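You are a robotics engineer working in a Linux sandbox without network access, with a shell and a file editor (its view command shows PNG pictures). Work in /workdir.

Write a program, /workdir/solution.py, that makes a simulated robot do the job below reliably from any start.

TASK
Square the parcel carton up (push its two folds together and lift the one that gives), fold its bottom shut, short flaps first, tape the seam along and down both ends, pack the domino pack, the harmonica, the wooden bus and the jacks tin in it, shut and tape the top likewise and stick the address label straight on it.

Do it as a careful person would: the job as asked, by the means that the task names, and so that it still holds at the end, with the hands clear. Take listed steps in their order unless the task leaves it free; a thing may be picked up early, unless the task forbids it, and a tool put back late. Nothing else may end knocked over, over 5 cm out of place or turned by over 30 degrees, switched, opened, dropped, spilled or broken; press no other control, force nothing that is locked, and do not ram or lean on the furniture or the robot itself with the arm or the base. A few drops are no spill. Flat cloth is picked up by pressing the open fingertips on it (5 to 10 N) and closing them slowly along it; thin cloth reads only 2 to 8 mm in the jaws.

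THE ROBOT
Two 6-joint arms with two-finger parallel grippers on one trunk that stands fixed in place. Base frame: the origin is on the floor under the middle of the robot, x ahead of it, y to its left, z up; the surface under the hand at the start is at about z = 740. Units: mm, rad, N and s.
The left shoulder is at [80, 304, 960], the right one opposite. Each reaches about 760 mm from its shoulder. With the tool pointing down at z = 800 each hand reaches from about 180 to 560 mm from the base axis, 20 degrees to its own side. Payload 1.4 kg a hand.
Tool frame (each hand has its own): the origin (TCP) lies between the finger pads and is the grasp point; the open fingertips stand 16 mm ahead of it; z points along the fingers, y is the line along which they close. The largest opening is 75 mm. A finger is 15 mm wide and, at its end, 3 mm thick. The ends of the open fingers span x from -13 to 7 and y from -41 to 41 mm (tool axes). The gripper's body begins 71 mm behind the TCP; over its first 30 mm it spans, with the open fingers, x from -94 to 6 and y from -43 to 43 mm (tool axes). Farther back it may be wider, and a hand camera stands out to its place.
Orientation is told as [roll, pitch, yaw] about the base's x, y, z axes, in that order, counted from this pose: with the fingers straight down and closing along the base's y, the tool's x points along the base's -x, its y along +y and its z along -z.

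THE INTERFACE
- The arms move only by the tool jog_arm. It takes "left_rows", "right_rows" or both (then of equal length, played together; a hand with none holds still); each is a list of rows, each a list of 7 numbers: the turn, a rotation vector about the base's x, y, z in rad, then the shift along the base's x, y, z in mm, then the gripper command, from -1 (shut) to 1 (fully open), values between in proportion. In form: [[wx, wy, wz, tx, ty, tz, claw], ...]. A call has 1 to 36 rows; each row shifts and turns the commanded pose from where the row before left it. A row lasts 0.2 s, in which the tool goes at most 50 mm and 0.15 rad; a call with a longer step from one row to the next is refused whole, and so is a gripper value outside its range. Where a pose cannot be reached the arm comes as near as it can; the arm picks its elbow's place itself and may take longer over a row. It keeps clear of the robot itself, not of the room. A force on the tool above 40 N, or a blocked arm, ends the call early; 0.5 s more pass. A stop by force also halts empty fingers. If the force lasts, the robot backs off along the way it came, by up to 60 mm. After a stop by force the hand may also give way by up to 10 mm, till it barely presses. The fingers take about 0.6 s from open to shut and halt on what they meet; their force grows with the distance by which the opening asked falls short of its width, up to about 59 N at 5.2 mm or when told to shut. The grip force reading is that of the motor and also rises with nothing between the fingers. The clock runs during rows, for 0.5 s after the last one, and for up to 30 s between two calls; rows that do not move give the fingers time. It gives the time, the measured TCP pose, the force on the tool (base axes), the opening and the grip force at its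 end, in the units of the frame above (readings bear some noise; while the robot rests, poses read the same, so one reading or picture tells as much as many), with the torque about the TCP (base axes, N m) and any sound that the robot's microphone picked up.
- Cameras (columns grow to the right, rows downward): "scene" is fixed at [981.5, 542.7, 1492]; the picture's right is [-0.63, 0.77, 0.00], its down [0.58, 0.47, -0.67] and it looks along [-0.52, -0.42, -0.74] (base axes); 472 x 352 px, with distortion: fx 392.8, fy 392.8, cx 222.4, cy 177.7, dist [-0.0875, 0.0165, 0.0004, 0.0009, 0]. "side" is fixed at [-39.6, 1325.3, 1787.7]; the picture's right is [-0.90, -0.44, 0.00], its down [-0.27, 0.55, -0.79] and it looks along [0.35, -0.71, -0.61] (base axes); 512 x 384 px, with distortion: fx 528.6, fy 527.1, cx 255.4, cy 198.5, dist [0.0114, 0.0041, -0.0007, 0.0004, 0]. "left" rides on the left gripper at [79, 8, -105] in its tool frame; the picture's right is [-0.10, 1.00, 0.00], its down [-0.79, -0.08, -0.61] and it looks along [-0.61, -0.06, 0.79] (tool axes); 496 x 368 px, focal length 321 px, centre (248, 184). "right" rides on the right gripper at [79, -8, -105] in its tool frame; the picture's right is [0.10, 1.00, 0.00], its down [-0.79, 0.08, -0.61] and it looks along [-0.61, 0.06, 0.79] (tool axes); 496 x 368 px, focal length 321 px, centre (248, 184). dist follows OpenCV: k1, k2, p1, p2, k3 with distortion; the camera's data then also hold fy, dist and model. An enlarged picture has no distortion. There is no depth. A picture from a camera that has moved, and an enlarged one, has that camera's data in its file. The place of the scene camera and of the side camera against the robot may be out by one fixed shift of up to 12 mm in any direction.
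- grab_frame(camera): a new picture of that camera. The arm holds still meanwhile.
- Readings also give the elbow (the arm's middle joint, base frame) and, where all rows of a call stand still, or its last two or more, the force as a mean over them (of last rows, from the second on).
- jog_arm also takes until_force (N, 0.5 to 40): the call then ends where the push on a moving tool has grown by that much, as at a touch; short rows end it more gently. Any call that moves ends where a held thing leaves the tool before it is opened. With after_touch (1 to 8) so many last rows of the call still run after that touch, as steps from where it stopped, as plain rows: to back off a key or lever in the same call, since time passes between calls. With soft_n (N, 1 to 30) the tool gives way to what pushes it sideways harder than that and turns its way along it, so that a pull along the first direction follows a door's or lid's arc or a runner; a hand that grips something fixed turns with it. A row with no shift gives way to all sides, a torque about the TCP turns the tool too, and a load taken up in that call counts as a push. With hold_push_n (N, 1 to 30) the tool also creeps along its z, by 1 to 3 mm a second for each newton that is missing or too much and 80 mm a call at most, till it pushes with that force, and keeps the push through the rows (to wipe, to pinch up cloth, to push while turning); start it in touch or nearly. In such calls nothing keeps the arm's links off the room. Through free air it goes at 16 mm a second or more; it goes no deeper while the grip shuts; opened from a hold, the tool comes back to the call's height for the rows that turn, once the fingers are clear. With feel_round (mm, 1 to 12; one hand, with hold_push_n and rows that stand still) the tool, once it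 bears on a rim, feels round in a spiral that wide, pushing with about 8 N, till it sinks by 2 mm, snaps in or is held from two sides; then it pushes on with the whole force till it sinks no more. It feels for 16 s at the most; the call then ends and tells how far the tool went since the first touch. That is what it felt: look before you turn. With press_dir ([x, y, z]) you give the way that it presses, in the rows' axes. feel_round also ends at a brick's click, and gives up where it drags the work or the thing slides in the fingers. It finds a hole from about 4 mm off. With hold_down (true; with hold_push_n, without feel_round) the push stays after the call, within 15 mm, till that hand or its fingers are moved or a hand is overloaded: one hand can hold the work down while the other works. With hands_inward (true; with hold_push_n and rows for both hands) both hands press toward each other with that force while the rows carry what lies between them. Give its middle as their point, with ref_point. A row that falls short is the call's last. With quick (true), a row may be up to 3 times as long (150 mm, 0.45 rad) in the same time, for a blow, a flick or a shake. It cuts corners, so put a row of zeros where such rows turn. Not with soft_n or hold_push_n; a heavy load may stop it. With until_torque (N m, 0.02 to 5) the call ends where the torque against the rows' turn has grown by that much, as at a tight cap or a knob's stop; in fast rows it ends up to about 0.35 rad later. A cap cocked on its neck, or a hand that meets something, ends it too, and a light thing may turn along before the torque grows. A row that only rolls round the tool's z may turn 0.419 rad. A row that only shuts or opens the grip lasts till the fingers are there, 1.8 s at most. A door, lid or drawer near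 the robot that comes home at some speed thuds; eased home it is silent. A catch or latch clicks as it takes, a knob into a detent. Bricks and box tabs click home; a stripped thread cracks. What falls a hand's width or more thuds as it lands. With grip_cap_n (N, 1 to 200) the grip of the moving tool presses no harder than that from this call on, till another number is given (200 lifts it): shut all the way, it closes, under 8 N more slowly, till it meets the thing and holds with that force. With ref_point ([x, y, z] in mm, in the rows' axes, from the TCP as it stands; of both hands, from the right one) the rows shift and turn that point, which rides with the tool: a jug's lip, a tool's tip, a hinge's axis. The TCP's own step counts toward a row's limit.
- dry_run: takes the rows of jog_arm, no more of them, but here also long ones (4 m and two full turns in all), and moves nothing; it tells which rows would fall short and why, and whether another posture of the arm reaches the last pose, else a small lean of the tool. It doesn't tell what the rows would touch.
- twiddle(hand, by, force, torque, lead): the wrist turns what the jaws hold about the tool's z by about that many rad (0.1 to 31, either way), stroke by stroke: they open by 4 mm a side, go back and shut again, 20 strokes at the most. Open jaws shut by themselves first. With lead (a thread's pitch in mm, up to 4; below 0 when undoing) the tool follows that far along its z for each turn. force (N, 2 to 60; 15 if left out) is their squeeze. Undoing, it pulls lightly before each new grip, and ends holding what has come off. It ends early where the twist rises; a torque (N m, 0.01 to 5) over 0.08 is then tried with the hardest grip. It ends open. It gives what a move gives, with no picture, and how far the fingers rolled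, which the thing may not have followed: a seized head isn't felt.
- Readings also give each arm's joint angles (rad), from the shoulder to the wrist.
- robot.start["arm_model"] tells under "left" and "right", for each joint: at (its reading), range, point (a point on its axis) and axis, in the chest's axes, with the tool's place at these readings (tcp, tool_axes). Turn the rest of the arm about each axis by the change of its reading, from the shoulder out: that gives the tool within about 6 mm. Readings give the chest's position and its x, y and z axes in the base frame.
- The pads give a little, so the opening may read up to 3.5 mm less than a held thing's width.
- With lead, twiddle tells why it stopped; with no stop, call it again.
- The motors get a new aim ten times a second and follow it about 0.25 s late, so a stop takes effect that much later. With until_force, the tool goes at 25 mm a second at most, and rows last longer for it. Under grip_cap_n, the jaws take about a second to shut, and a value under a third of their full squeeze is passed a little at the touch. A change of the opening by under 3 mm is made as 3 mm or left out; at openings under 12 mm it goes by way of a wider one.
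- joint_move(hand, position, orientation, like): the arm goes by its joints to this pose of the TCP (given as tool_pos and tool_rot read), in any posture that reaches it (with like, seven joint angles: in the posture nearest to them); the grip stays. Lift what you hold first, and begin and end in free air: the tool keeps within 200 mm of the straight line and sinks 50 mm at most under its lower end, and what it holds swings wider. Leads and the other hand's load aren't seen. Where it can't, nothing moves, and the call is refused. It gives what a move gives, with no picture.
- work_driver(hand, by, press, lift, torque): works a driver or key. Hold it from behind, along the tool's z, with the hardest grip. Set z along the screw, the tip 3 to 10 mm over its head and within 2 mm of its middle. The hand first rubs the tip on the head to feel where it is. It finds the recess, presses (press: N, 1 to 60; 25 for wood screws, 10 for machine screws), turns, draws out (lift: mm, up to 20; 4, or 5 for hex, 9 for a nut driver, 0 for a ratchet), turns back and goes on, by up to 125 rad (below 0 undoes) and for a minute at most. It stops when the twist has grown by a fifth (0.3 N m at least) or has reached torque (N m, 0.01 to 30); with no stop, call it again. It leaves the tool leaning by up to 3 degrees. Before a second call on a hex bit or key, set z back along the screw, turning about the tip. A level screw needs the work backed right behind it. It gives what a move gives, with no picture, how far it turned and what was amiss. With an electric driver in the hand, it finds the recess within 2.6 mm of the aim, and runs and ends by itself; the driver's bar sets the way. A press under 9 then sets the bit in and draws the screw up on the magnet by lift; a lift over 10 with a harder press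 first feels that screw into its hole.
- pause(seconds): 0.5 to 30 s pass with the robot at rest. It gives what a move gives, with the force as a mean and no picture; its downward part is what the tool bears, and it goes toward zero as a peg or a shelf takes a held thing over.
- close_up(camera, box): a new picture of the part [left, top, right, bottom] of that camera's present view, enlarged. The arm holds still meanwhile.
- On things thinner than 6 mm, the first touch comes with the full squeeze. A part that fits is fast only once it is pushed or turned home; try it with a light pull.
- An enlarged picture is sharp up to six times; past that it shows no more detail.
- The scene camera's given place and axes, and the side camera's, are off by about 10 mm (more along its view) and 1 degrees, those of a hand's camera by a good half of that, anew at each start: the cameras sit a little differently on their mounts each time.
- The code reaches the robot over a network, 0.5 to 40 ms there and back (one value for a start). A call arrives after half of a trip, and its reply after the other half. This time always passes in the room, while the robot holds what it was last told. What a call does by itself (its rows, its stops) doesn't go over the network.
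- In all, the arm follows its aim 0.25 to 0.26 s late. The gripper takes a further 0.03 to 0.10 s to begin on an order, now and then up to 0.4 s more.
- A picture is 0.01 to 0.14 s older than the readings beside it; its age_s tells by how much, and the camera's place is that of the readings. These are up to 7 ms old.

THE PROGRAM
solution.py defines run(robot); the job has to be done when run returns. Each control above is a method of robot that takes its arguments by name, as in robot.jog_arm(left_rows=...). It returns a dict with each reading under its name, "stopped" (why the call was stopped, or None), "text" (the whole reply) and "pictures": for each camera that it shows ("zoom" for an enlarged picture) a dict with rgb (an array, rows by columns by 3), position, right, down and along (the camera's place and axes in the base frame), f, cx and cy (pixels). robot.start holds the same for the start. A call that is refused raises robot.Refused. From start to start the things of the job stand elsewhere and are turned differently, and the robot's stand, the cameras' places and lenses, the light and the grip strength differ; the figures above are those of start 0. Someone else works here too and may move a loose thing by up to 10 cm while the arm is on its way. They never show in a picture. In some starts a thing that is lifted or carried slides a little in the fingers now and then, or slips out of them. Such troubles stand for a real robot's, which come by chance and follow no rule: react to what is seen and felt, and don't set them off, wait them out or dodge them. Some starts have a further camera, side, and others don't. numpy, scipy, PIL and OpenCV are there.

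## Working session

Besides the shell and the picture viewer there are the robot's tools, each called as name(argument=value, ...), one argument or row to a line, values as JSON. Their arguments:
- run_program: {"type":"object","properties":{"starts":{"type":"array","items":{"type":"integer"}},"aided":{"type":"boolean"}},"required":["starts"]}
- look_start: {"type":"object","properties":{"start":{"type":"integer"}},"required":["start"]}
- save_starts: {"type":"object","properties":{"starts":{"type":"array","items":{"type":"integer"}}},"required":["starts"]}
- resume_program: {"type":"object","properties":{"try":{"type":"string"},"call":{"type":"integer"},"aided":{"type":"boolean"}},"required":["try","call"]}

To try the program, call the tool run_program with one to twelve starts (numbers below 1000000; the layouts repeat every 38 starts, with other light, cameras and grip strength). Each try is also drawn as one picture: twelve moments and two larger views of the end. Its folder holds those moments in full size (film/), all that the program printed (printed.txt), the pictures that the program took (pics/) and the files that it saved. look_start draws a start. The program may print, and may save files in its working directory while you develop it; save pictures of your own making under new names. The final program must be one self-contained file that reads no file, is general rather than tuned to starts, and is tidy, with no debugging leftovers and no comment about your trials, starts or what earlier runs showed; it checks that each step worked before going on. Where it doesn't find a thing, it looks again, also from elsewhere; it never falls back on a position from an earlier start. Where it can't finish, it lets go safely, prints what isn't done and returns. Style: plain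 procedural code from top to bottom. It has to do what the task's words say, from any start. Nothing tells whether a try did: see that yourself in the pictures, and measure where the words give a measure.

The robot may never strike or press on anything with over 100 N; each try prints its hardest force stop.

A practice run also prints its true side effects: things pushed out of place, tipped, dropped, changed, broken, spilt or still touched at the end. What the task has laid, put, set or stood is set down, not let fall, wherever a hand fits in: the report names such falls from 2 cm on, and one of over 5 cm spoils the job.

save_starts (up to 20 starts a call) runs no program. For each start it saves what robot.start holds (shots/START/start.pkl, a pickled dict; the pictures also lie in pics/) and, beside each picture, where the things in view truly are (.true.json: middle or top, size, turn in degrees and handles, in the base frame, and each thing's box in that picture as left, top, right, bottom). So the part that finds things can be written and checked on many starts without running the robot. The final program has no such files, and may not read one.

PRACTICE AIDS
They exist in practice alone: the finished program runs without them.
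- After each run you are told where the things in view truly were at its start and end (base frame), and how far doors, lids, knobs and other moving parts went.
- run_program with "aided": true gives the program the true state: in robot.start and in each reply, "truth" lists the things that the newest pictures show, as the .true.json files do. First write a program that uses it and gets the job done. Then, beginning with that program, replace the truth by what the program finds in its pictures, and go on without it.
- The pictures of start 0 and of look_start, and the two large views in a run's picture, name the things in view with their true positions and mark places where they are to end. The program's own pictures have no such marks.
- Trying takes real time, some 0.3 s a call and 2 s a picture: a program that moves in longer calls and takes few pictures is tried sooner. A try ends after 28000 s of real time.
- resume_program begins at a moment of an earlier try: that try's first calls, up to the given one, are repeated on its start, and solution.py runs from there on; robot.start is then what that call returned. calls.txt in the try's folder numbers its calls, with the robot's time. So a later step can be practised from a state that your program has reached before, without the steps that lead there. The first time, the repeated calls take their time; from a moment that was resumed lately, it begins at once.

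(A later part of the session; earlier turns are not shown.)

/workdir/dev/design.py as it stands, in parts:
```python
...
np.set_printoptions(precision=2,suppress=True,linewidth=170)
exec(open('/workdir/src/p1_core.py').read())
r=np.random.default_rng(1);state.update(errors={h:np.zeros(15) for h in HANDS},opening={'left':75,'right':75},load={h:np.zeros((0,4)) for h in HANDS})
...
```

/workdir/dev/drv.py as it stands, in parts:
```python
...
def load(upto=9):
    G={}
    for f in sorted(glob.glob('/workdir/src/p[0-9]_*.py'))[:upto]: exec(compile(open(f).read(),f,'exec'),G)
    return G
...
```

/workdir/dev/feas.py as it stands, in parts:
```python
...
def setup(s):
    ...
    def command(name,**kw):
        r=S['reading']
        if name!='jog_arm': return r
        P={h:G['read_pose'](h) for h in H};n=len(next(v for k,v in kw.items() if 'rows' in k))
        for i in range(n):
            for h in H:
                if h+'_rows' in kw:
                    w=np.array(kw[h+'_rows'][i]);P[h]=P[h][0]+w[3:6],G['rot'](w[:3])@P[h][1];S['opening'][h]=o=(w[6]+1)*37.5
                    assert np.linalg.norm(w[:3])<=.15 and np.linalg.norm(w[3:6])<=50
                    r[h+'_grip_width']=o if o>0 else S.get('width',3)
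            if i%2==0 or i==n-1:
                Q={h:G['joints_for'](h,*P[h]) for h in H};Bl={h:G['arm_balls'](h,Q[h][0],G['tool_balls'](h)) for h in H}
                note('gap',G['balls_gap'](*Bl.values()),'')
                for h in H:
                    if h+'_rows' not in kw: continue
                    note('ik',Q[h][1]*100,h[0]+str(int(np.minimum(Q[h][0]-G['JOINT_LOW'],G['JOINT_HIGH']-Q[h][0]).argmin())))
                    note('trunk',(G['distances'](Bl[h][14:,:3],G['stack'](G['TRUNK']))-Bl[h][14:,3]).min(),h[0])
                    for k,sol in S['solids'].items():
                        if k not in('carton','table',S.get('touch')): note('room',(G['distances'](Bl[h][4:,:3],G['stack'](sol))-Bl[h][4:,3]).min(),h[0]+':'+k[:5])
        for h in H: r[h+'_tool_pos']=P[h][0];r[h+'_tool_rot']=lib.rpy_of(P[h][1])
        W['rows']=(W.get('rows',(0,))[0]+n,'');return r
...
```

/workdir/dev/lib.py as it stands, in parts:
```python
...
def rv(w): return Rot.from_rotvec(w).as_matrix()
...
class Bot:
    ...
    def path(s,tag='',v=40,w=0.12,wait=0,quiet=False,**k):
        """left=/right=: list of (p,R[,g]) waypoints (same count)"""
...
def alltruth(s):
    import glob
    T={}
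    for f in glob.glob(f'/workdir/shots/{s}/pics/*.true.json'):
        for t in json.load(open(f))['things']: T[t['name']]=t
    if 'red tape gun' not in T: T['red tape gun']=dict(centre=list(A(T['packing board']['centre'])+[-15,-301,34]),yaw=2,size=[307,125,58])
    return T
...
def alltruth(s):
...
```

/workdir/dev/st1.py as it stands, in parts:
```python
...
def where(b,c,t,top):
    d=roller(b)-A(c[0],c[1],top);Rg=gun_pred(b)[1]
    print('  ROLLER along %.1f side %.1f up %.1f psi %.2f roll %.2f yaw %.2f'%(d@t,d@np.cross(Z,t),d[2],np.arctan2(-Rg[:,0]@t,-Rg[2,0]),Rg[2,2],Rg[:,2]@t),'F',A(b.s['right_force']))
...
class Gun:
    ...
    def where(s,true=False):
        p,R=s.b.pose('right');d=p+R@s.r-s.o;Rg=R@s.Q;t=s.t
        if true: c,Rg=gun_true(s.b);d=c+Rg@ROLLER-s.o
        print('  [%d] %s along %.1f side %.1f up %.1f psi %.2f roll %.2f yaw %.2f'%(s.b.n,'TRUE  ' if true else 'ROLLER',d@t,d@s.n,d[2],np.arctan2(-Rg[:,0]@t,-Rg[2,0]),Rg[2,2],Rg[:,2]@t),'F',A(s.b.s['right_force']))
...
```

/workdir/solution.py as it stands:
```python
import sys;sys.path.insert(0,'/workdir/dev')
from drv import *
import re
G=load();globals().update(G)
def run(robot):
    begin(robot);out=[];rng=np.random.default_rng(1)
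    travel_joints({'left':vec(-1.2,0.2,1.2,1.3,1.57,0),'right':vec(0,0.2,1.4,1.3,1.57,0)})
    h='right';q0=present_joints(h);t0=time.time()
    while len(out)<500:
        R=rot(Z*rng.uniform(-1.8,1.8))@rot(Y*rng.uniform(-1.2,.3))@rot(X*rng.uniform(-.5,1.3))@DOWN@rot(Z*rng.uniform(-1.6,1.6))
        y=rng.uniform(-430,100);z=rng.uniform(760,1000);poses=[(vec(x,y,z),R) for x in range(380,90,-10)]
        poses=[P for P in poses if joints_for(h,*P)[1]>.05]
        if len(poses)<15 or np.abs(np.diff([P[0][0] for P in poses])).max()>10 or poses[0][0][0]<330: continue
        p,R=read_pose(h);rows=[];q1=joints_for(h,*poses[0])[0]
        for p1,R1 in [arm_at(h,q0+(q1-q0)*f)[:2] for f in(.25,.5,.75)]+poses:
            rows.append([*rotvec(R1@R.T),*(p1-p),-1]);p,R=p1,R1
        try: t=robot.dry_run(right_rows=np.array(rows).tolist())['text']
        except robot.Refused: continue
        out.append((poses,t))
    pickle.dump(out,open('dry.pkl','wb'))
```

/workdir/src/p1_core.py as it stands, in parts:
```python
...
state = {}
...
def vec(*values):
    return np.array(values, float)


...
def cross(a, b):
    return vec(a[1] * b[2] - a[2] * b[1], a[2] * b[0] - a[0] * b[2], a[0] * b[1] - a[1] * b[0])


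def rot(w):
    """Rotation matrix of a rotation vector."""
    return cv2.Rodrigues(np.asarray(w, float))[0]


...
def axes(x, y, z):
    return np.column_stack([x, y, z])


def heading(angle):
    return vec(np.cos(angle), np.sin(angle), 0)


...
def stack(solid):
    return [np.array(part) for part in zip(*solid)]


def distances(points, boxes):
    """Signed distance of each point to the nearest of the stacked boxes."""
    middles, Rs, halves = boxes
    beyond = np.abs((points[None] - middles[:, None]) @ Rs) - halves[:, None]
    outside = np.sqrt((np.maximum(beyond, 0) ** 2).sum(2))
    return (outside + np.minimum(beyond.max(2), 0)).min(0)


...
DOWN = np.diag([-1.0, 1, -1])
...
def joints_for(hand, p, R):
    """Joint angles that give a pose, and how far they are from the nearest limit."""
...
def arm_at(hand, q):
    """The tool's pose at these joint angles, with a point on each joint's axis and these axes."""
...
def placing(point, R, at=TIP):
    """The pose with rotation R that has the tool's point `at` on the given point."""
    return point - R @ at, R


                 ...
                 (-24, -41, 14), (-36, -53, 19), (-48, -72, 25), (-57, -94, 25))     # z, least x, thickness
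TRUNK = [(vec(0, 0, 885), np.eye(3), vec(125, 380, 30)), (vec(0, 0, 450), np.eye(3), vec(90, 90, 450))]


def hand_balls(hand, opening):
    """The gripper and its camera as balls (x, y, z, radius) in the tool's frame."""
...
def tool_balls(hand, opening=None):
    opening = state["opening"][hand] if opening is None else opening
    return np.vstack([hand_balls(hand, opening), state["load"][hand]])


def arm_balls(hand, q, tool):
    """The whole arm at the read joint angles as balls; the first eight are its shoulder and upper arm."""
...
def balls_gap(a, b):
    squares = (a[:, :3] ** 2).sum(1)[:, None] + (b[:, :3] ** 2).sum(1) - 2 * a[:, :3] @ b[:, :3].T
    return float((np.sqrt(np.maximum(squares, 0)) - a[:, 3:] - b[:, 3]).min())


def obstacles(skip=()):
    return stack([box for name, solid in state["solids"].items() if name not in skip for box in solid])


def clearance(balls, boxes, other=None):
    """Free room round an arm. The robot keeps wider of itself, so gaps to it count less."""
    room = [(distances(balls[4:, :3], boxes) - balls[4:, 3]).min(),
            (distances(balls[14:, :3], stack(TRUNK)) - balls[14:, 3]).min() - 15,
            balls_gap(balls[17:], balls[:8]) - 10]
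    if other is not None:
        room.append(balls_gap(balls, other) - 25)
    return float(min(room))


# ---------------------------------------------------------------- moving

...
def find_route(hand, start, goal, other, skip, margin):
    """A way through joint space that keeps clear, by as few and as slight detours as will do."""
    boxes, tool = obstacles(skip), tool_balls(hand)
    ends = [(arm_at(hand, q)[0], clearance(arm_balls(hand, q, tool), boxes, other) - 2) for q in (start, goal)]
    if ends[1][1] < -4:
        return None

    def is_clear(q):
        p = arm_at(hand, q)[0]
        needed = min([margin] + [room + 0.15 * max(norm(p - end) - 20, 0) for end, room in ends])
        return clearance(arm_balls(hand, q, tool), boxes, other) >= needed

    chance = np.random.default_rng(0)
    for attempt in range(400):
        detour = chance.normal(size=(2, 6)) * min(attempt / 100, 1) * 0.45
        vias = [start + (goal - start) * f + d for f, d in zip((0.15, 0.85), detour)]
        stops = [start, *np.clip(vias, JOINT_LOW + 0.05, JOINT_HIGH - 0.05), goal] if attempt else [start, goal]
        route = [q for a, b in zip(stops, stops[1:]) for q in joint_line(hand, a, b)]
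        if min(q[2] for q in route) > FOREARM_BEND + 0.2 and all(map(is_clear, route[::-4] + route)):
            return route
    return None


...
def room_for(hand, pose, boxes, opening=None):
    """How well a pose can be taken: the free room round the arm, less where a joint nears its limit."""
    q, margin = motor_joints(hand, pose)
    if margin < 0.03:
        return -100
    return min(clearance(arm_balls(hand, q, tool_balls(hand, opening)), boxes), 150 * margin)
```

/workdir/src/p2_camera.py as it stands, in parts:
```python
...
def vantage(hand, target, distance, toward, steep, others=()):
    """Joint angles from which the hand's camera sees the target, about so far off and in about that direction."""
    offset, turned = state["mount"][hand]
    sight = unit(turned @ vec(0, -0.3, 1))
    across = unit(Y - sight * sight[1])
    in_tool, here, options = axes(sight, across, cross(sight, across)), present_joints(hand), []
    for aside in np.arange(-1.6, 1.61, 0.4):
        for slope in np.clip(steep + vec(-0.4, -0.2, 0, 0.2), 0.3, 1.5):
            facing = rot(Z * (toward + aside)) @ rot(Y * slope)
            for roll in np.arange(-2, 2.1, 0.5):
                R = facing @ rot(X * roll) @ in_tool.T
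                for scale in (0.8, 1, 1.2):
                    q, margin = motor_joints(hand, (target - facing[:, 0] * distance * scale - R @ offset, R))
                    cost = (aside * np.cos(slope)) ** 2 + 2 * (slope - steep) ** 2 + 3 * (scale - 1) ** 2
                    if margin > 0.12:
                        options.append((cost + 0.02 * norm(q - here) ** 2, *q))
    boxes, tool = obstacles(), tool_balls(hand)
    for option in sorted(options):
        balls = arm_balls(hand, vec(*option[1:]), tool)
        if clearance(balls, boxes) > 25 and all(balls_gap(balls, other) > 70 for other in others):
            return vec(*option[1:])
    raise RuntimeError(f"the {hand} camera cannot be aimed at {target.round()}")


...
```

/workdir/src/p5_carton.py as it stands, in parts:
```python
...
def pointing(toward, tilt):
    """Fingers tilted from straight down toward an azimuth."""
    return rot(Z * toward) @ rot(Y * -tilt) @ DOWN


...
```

View /workdir/v/a.png

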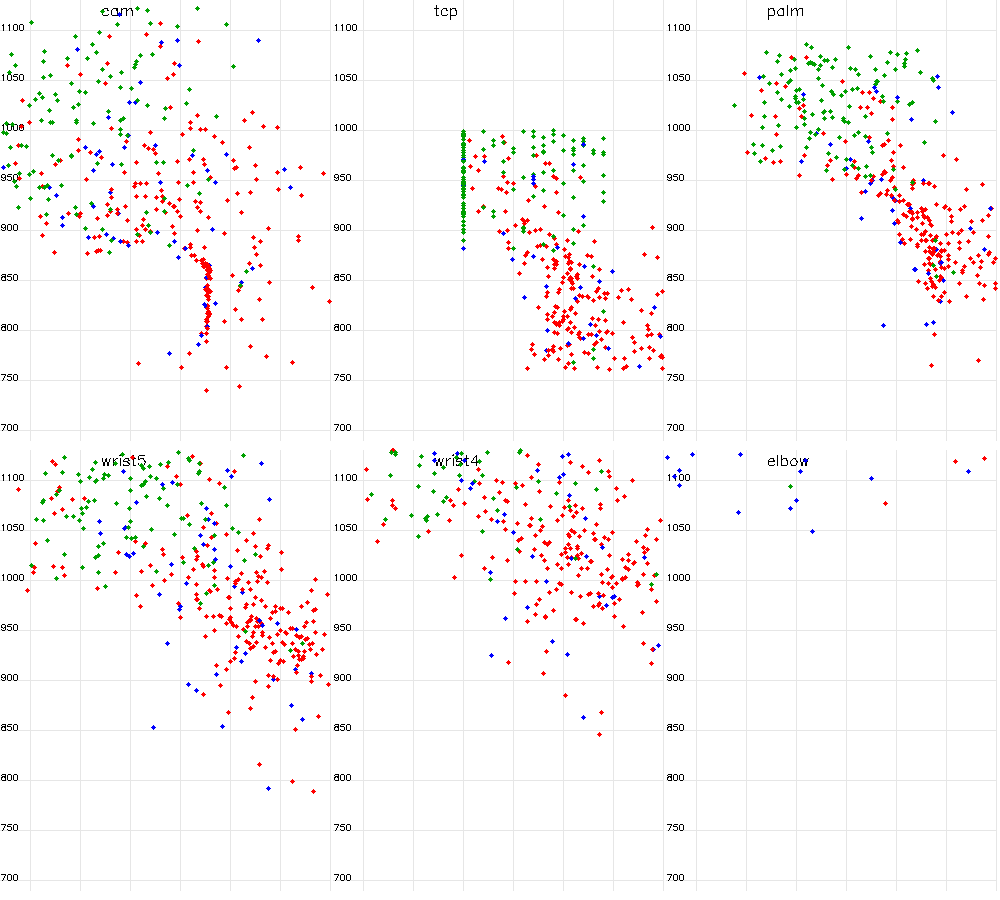

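```bash
cd /workdir; export OMP_NUM_THREADS=1 OPENBLAS_NUM_THREADS=1; cat > /tmp/a.py <<'E'
import sys;sys.path.insert(0,'/workdir/dev')
from feas import *
from scipy.optimize import least_squares as LS
G,S,W,T=setup(14);g=G;vec=G['vec']
K,OK=pickle.load(open('/tmp/K.pkl','rb'));hb=G['hand_balls']('right',0)
def own(p,R):
    q=G['joints_for']('right',p,R)[0];B=G['arm_balls']('right',q,hb);return G['balls_gap'](B[17:],B[:8])
A=[(p,R) for p,R,_,_ in K];O=np.array([own(*a) for a in A]);print('own',np.percentile(O,[0,5,10,15,20,25,30]))
A=[a for a,o in zip(A,O) if o>12];P=np.array([a[0] for a in A]);Rs=np.array([a[1] for a in A])
def D(x,P,Rs):
    box=[np.array([[0,0,(x[1]+x[2])/2]]),np.eye(3)[None],np.array([[x[0],x[3],(x[1]-x[2])/2]])]
    d=lambda c:G['distances'](P+Rs@c,box)
    return np.array([d(vec(88,-8,-122))-27,d(vec(x[4],0,x[5]))-x[6],d(vec(x[7],0,x[8]))-x[9],d(vec(0,0,0))-x[10]])
best=None;rng=np.random.default_rng(0)
for k in range(30):
    x0=vec(150,853,800,420,-44,-80,95,-20,-30,60,20)+rng.normal(size=11)*[1,1,5,10,20,20,10,20,20,10,5]
    r=LS(lambda x:D(x,P,Rs).min(0),x0,loss='cauchy',f_scale=3)
    if best is None or r.cost<best.cost: best=r
print(best.x,np.percentile(best.fun,[0,5,25,50,75,90,95,100]),np.bincount(D(best.x,P,Rs).argmin(0)))
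print('ok',np.sort(D(best.x,np.array([a[0] for a in OK]),np.array([a[1] for a in OK])).min(0))[:10])
for i in np.where(best.fun>12)[0][:25]: print(P[i],P[i]+Rs[i]@vec(-44,0,-166),'%.0f %.0f'%(best.fun[i],own(P[i],Rs[i])))
E
python /tmp/a.py
```

```text
own [-14.7  -6.6  -3.   -1.3   0.7   8.4  23.1]
[150.7 854.  799.1 424.4 -38.  -70.8  85.1 -16.7  18.   54.9  26.8] [-49.4 -22.5  -3.   -0.1   3.   11.8  41.7  89. ] [ 65 104  94]
ok [-35.8 -31.8 -24.5 -15.3 -14.9 -14.  -12.3  -9.7  -8.4  -8.2]
[ 217.  -328.4  952.6] [  95.3 -397.6 1052.1] 46 18
[109.   51.4 941.2] [  29.3   29.8 1091.8] 17 166
[ 182.  -352.4  966.8] [  69.6 -444.3 1058.6] 42 23
[ 121.  -406.2  968.4] [ 179.3 -312.3 1099.8] 36 29
[139.   54.1 993.3] [  22.9   35.1 1118.4] 89 188
[ 112.  -117.7  973.1] [  25.7  -76.4 1115.7] 47 34
[ 140.  -359.2  953.4] [ 162.3 -343.1 1123. ] 29 24
[ 172.  -302.7  943.3] [ 204.5 -339.  1107.9] 21 40
[107.   52.  963.9] [ 105.4 -102.8 1038.4] 44 127
[ 193.  -265.7  937.9] [ 146.4 -258.  1103. ] 42 21
[135.  -26.7 941.3] [  24.4  -68.4 1065.9] 30 57
[143.   54.8 937.8] [   5.3   81.9 1036.7] 28 146
[145.   97.1 971.3] [  28.    50.7 1088.1] 65 181
[150.  -40.  946.3] [  32.7  -20.4 1070.2] 41 122
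[115.   88.1 959.1] [106.6 -81.5 984.6] 25 132
[ 190.  -188.8  954. ] [ 150.3 -278.2 1095.2] 38 24
[ 144.  -229.1  947.1] [ 170.7 -216.3 1116.3] 24 37
[121.   35.8 973.8] [  21.4  -53.1 1081.8] 62 157
[348.   27.5 801.9] [198.6  80.6 867.8] 53 253
[138.   47.  940.2] [  42.7   17.2 1079.9] 33 204
[106.  -38.3 989.1] [ -11.2 -112.7 1090.2] 87 51
[ 186.  -278.6  966.5] [ 142.9 -381.1 1097.4] 47 27
[ 193.  -348.   951.3] [ 137.2 -332.1 1112.9] 46 24
[141.  -24.5 988. ] [  46.   -40.6 1130.2] 80 164
[ 173.  -221.1  975. ] [ 103.1 -274.6 1122.4] 58 27
```

```bash
cd /workdir; export OMP_NUM_THREADS=1 OPENBLAS_NUM_THREADS=1; python - <<'E'
s=open('src/p1_core.py').read()
s=s.replace('''TRUNK = [(vec(0, 0, 885), np.eye(3), vec(125, 380, 30)), (vec(0, 0, 450), np.eye(3), vec(90, 90, 450))]
''','''TRUNK = stack([(vec(0, 0, 827), np.eye(3), vec(151, 425, 28)), (vec(0, 0, 400), np.eye(3), vec(90, 90, 400))])
HAND_HULL = vec([-38, 0, -71, 85], [-17, 0, 18, 45])         # what the robot keeps off its own trunk
''')
a=s.index('def clearance');b=s.index('# ---------------------------------------------------------------- moving')
s=s[:a]+'''def own_room(hand, q, balls):
    """Free room between an arm and the robot's own trunk and shoulder, of which the robot keeps wide."""
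    p, R = arm_at(hand, q)[:2]
    hull = np.vstack([balls[14:], np.column_stack([p + HAND_HULL[:, :3] @ R.T, HAND_HULL[:, 3]])])
    return min((distances(hull[:, :3], TRUNK) - hull[:, 3]).min(), balls_gap(balls[17:], balls[:8]) - 20)


def clearance(hand, q, tool, boxes, other=None):
    """Free room round an arm at these joint angles."""
    balls = arm_balls(hand, q, tool)
    room = min((distances(balls[4:, :3], boxes) - balls[4:, 3]).min(), own_room(hand, q, balls))
    return room if other is None else min(room, balls_gap(balls, other) - 25)


'''+s[b:]
s=s.replace('clearance(arm_balls(hand, q, tool), boxes, other)','clearance(hand, q, tool, boxes, other)')
s=s.replace('clearance(arm_balls(hand, q, tool_balls(hand, opening)), boxes)','clearance(hand, q, tool_balls(hand, opening), boxes)')
open('src/p1_core.py','w').write(s)
s=open('src/p2_camera.py').read()
s=s.replace('''        balls = arm_balls(hand, vec(*option[1:]), tool)
        if clearance(balls, boxes) > 25 and all(balls_gap(balls, other) > 70 for other in others):
            return vec(*option[1:])''','''        q = vec(*option[1:])
        if clearance(hand, q, tool, boxes) > 25 and all(balls_gap(arm_balls(hand, q, tool), other) > 70 for other in others):
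            return q''')
open('src/p2_camera.py','w').write(s)
s=open('dev/feas.py').read()
s=s.replace("(G['distances'](Bl[h][14:,:3],G['stack'](G['TRUNK']))-Bl[h][14:,3]).min()","G['own_room'](h,Q[h][0],Bl[h])")
open('dev/feas.py','w').write(s)
E
cat > /tmp/a.py <<'E'
import sys;sys.path.insert(0,'/workdir/dev')
from feas import *
np.set_printoptions(precision=2)
for s in(14,29,36,30):
  G,S,W,T=setup(s);globals().update(G);B=state['board'];res=[]
  for k in ITEMS: state['solids'].pop(k,None)
  boxes=obstacles(('carton','table'))
  for x in(425,440,455):
   for yaw in(-.2,-.1,0,.1):
    for dy in(0,15):
     for lean in(.55,.7):
      for pitch in(.3,.45,.6):
        origin, Q, rim = vec(x, B[1]+dy, BOARD_TOP), rot(Z * yaw), -LONG_WALL / 2 - FLAP;finger=vec(0,-37.5,16)
        pin=placing(origin + Q @ vec(rim -12, 65, 0), Q @ rot(Y * -0.65) @ rot(Z * -SQUARE) @ DOWN)
        sh=lambda i,h,l:placing(origin + Q @ vec(rim + 28, i - 185, h), Q @ rot(X * l) @ rot(Y * -pitch) @ DOWN, finger)
        r=[room_for('left',pin,boxes,0),room_for('right',sh(-8,0,lean),boxes,75),room_for('right',sh(28,50,1),boxes,75)]
        res.append((min(r),x,yaw,dy,lean,pitch,*r))
  print(s,B)
  for r in sorted(res)[::-1][:4]+[r for r in sorted(res)[::-1] if r[2]==0 and r[4]==.7][:2]: print('  ',np.array(r))
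E
timeout 500 python /tmp/a.py
```

```text
14 [351.    45.    -0.02]
   [ 12.94 455.    -0.2   15.     0.55   0.45  43.52  12.94  16.07]
   [ 12.84 455.    -0.2   15.     0.55   0.3   43.52  12.84  30.64]
   [  9.88 440.    -0.2   15.     0.55   0.3   28.38   9.88  18.28]
   [  8.63 455.    -0.1   15.     0.55   0.6   37.99   8.63  20.87]
   [ -5.9  425.     0.    15.     0.7    0.6    4.02  -5.9    9.14]
   [ -6.94 440.     0.    15.     0.7    0.6   19.15  -6.94  24.17]
29 [401. -73.   0.]
   [ 22.77 455.    -0.2   15.     0.55   0.3   43.42  22.77  30.29]
   [ 20.59 455.    -0.1   15.     0.55   0.6   37.88  20.59  20.8 ]
   [ 20.58 455.    -0.1    0.     0.55   0.6   37.86  20.58  20.79]
   [ 19.25 455.    -0.1   15.     0.55   0.45  37.88  19.25  32.43]
   [  9.21 440.     0.    15.     0.7    0.6   19.05   9.21  24.12]
   [  3.93 425.     0.    15.     0.7    0.6    3.93   9.11   9.1 ]
36 [418.   -73.    -0.02]
   [ 25.76 455.    -0.1   15.     0.55   0.45  37.88  25.76  32.43]
   [ 24.98 455.    -0.2   15.     0.55   0.3   43.42  24.98  30.29]
   [ 24.96 455.    -0.2    0.     0.55   0.3   43.4   24.96  30.26]
   [ 22.5  440.    -0.1   15.     0.55   0.3   22.75  22.5   34.24]
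   [ 17.11 440.     0.    15.     0.7    0.6   19.05  17.11  24.12]
   [ 12.85 440.     0.     0.     0.7    0.6   19.04  12.85  24.11]
30 [455.  30.   0.]
   [ 37.97 455.    -0.1   15.     0.55   0.3   37.97  38.81  48.19]
   [ 34.27 455.     0.    15.     0.55   0.6   34.27  39.63  39.22]
   [ 34.26 455.     0.     0.     0.55   0.6   34.26  38.17  39.21]
   [ 33.17 455.     0.    15.     0.7    0.6   34.27  33.17  39.22]
   [ 33.17 455.     0.    15.     0.7    0.6   34.27  33.17  39.22]
   [ 28.49 455.     0.     0.     0.7    0.6   34.26  28.49  39.21]
```

```bash
cd /workdir; python - <<'E'
import sys;sys.path.insert(0,'dev')
from lib import *
import cv2
im=np.full((620,1000,3),255,'u1');P=lambda x,y:(int(500-y*.95),int(310-x*1.1))
cv2.rectangle(im,P(180,460),P(-180,-460),(0,150,0));cv2.rectangle(im,P(121,185),P(-121,-185),(0,100,200));cv2.rectangle(im,P(160,370),P(42,250),(0,0,0));cv2.circle(im,P(23,-290),54,(0,140,255));cv2.rectangle(im,P(-40,-307),P(-168,-330),(0,0,255))
col={'domino pack':(255,0,0),'harmonica':(90,90,90),'wooden bus':(0,190,190),'jacks tin':(0,0,255)};miss=[]
for s in range(38):
    T=alltruth(s);b=A(T['packing board']['centre'])
    for n,c in col.items():
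        if n not in T: miss.append((s,n[:3]));continue
        t=T[n];m=A(t['centre'])-b;R=rv(Z*np.radians(t['yaw']));h=A(t['size'])/2
        if 'tin' in n: cv2.circle(im,P(*m[:2]),26,c)
        else: cv2.polylines(im,[A([P(*(m+R@(h*[i,j,0]))[:2]) for i,j in((1,1),(1,-1),(-1,-1),(-1,1))]).astype('i4')],True,c)
print(miss);cv2.imwrite('v/a.png',im)
E
```

```text
[(17, 'woo')]
```

View /workdir/v/a.png

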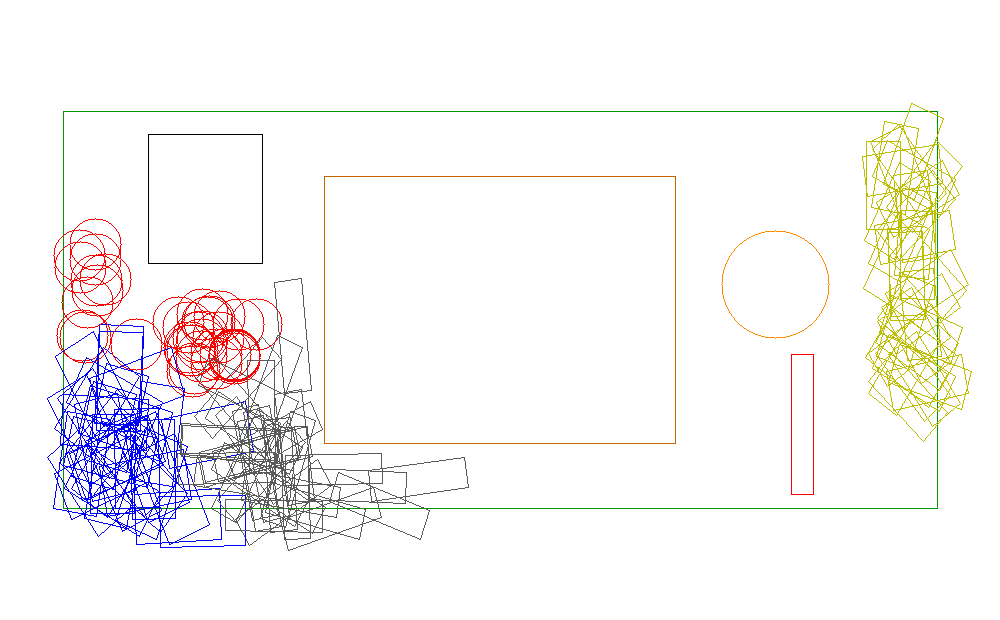

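```bash
cd /workdir; cat runs/075*/solution.py; cat runs/083*/solution.py; cat runs/083*/printed.txt | cut -c1-220 | tail -40
```

```text
import sys;sys.path.insert(0,'/workdir/dev')
from st1 import *
def run(robot):
    b=resume(robot,'074_start30',220,30)
    resync(b);park(b,'right')
    c,R,th=cfit(b);az=np.arctan(R[1,0]/R[0,0])
    def flap(c,az): 
        Q=rv(Z*az);return A(c[0],c[1],900)+Q@A(0,76.75,0),Q@Rrpy([0,-.5,0])
    p,R=flap(c,az);jgo(b,'left',p+Z*70,R,0,quiet=True);b.go('left',p,R,quiet=True);b.grip('left',-1,wait=4)
    b.go('left',*flap((400,5),0),v=20,quiet=True);b.grip('left',0,quiet=True);b.by('left',[0,0,70],quiet=True)
    pack(b,'left','domino pack',-4,0)
    pack(b,'left','harmonica',-37,-.3);park(b,'left')
    pack(b,'right','wooden bus',29,.3);park(b,'right')
    pack(b,'left','jacks tin',-4,0,784);park(b,'left')
    b.zoom('scene',A(400,0,820),150,'z')
    dump(b)
import sys;sys.path.insert(0,'/workdir/dev')
from st1 import *
def lab(b,tag,pic=None):
    b.truth={}
    for c in('scene','left'): b.pic(c)
    t=b.truth.get('address label');print(b.n,tag,t and (t['centre'],t['yaw'],t['tilt'],t['foot_top_z']),heard(b.s),b.s['left_grip_width'])
    if pic: b.zoom('scene',A(385,-60,850),85,pic)
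def run(robot):
    b=resume(robot,'078_start30',409,30);resync(b)
    park(b,'right')
    L=A(523,340,824)
    R=rv(Y*.33)@rv(X*.22)@rv(Z*-.8)@Rrpy([0,-np.pi/2,0])@rv(Z*-np.pi/2)
    t=L+[-35,14,1];d=unit(R[:,2]*[1,1,0])
    jgo(b,'left',*at_tip(t-d*50+Z*70,R),-.2,quiet=True);b.go('left',*at_tip(t-d*35,R),quiet=True);resync(b)
    b.go('left',*at_tip(t,R),v=10,wait=1,quiet=True)
    b.grip('left',-1,wait=5,quiet=True)
    b.path(left=[at_tip(t+x,R) for x in(A(-8,0,12),A(-28,0,40),A(-50,0,90))],v=8,quiet=True);lab(b,'peeled')
    c=A(399.5,-93,843.8);az=np.radians(12);Q=rv(Z*az);R=Q@R
    L=c+Q@A(8,30,0);t=L+Q@A(-35,14,0);back=lambda z:Q@A(85-np.sqrt(85**2-z*z),0,z)
    jgo(b,'left',*at_tip(t+back(50)+Z*35,R),quiet=True);resync(b);b.go('left',*at_tip(t+back(50)+Z*10,R),wait=1,quiet=True);lab(b,'over','z0')
    b.path(left=[at_tip(t+back(z),R) for z in(50,40,30)],v=4,wait=1,quiet=True);lab(b,'30','z1')
    b.path(left=[at_tip(t+back(z),R) for z in(20,12)],v=4,wait=1);lab(b,'12','z2')
    RR=toolR(.7,.6);P=L+Q@A(32,-15,0)
    jgo(b,'right',*at_tip(P+Z*60,RR),-1,quiet=True);resync(b,['right']);b.go('right',*at_tip(P,RR),v=10,quiet=True)
    b.go('right',*push_pose('right',*at_tip(P,RR),[0,0,-5]),v=5,wait=2);lab(b,'pressed','z3')
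    b.grip('left',-.7,wait=3,quiet=True);lab(b,'open')
    d=unit(R[:,2]*[1,1,0]);b.by('left',-d*20,v=4);lab(b,'out20','z4');b.by('left',-d*25+Z*15,v=5);lab(b,'out45','z5')
    dump(b)
417 peeled ([466.0, 341.0, 890.0], -94.0, 31, [860.0, 920.0]) [] 0.4
421 over ([417.0, -50.0, 883.0], -82.0, 29, [854.0, 913.0]) [] 0.4
425 30 ([412.0, -51.0, 863.0], -82.0, 21, [843.0, 883.0]) [] 0.4
[427] t=570.6      l [353.6 -46.  865.4] err [0.7 0.5 3.6] [-0.5 -0.2 -0. ] F [0.1 0.3 2.1] w 0.4 53.7
429 12 ([408.0, -55.0, 855.0], -82.0, 15, [843.0, 866.0]) [] 0.4
[433] t=576.8      r [425.4 -77.  853. ] err [9.2 6.7 6.6] [ 1.5 -2.4  0.3] F [-0.7 -0.2  6.9] w 0.0 41.6
435 pressed ([408.0, -55.0, 855.0], -82.0, 15, [843.0, 866.0]) [] 0.4
439 open ([407.0, -54.0, 851.0], -82.0, 14, [843.0, 859.0]) [] 11.1
[440] t=579.8      l [337.3 -33.8 863. ] err [0.3 0.6 1.2] [-0.3 -0.2  0.2] F [ 1.8  0.  -2.2] w 11.1 0.0
442 out20 ([407.0, -53.0, 848.0], -82.0, 9, [843.0, 852.0]) [] 11.1
[444] t=581.6      l [318.3 -19.2 879.6] err [1.3 0.2 2.8] [-0.6 -0.4  0.2] F [ 0.1 -0.4 -2.1] w 11.1 0.0
446 out45 ([407.0, -53.0, 846.0], -82.0, 7, [843.0, 850.0]) [] 11.1
```

```bash
cd /workdir; export OMP_NUM_THREADS=1 OPENBLAS_NUM_THREADS=1; cat > /tmp/a.py <<'E'
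import sys;sys.path.insert(0,'/workdir/dev')
from feas import *
np.set_printoptions(precision=2)
G,S,W,T=setup(30);globals().update(G);hb=hand_balls('right',22)
def study(c,yaw,beta,ONF,far,nr):
    Q=pointing(0,beta);inh=Q.T @ -GUN_GRASP[0], Q.T
    near=-heading(yaw);top=vec(*c,BOARD_TOP+76+91+1.75) if ONF else vec(*c,BOARD_TOP+94.5);across=cross(Z,near)
    def rolling(ahead, height, slant):
        handle = near * np.sin(slant) + Z * np.cos(slant);gun_middle, turned = inh;at = gun_middle + turned @ ROLLER
        return placing(top + near * ahead + Z * height, axes(-handle, cross(handle, across), across) @ turned.T, at)
    o=[]
    for r in ((-140,-42,far),(125,0,nr),(125,-44,nr),(140,-35,.65)):
        q,m=joints_for('right',*rolling(*r));o.append(m*100)
        if r[0]>0: o.append(own_room('right',q,arm_balls('right',q,hb)))
    return np.array(o)
for ONF in(0,1):
  for cmin,ymin in((400,-130),(430,-130),(400,-35),(430,-35)):
    for beta in(.3,.5,.7):
      b=max((study((cx,cy),yaw,beta,ONF,.38,.9).min(),cx,cy,yaw) for cx in range(cmin,500,20) for cy in range(ymin,ymin+70,30) for yaw in np.arange(0,.55,.05))
      print(ONF,cmin,ymin,beta,b[1:3],'%.2f'%b[3],study(b[1:3],b[3],beta,ONF,.38,.9).round())
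print(study((438,-100),.28,.5,0,.38,.9),study((358,-35),.37,.5,0,.38,.9),study((400,-93),.21,.5,0,.25,.92))
E
timeout 500 python /tmp/a.py; grep -c "out of reach" runs/078*/printed.txt; grep "out of reach" runs/078*/printed.txt | cut -c1-200
```

```text
0 400 -130 0.3 (480, -100) 0.10 [18. 21. 33. 13. 14. 24. 58.]
0 400 -130 0.5 (480, -130) 0.10 [21. 28. 31. 15. 11. 37. 59.]
0 400 -130 0.7 (480, -130) 0.15 [16. 31. 41. 16. 20. 46. 72.]
0 430 -130 0.3 (490, -70) 0.10 [15. 18. 56. 11. 37. 30. 81.]
0 430 -130 0.5 (470, -100) 0.15 [25. 24. 39. 11. 18. 39. 67.]
0 430 -130 0.7 (450, -70) 0.30 [16. 31. 41. 16. 19. 46. 72.]
0 400 -35 0.3 (420, -5) 0.35 [12. 21. 31. 15. 13. 23. 57.]
0 400 -35 0.5 (440, -35) 0.30 [18. 23. 45. 11. 25. 39. 71.]
0 400 -35 0.7 (420, -35) 0.40 [25. 31. 37. 16. 15. 45. 68.]
0 430 -35 0.3 (450, -5) 0.25 [17. 17. 58. 10. 31. 27. 69.]
0 430 -35 0.5 (430, -5) 0.35 [ 9. 22. 55. 10. 27. 38. 70.]
0 430 -35 0.7 (430, -35) 0.35 [26. 25. 41.  9. 23. 41. 75.]
1 400 -130 0.3 (480, -130) 0.00 [ 21.  28.  81.  20.  54.  27. 102.]
1 400 -130 0.5 (440, -130) 0.10 [33. 29. 58. 29. 30. 37. 74.]
1 400 -130 0.7 (440, -130) 0.10 [35. 50. 57. 32. 30. 57. 70.]
1 430 -130 0.3 (450, -100) 0.10 [26. 23. 70. 22. 43. 24. 90.]
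1 430 -130 0.5 (430, -100) 0.15 [40. 34. 65. 27. 33. 39. 77.]
1 430 -130 0.7 (430, -100) 0.15 [39. 46. 60. 28. 31. 57. 72.]
1 400 -35 0.3 (420, -35) 0.25 [26. 26. 78. 19. 51. 26. 98.]
1 400 -35 0.5 (400, -35) 0.30 [37. 40. 69. 23. 37. 43. 87.]
1 400 -35 0.7 (400, -35) 0.30 [36. 44. 68. 26. 35. 48. 81.]
1 430 -35 0.3 (430, -5) 0.25 [ 17.  26.  96.  18.  73.  21. 115.]
1 430 -35 0.5 (450, -35) 0.15 [ 23.  23.  88.  18.  60.  19. 110.]
1 430 -35 0.7 (430, -35) 0.20 [ 27.  25.  81.  23.  46.  24. 101.]
[ 21.39  28.63 -23.11  28.63 -31.33  37.05  16.1 ] [ 44.8   16.95  -2.78   0.8  -19.67  25.21  23.44] [ 38.87  20.12  -3.89   4.91 -19.07  28.99  26.68]
0
```

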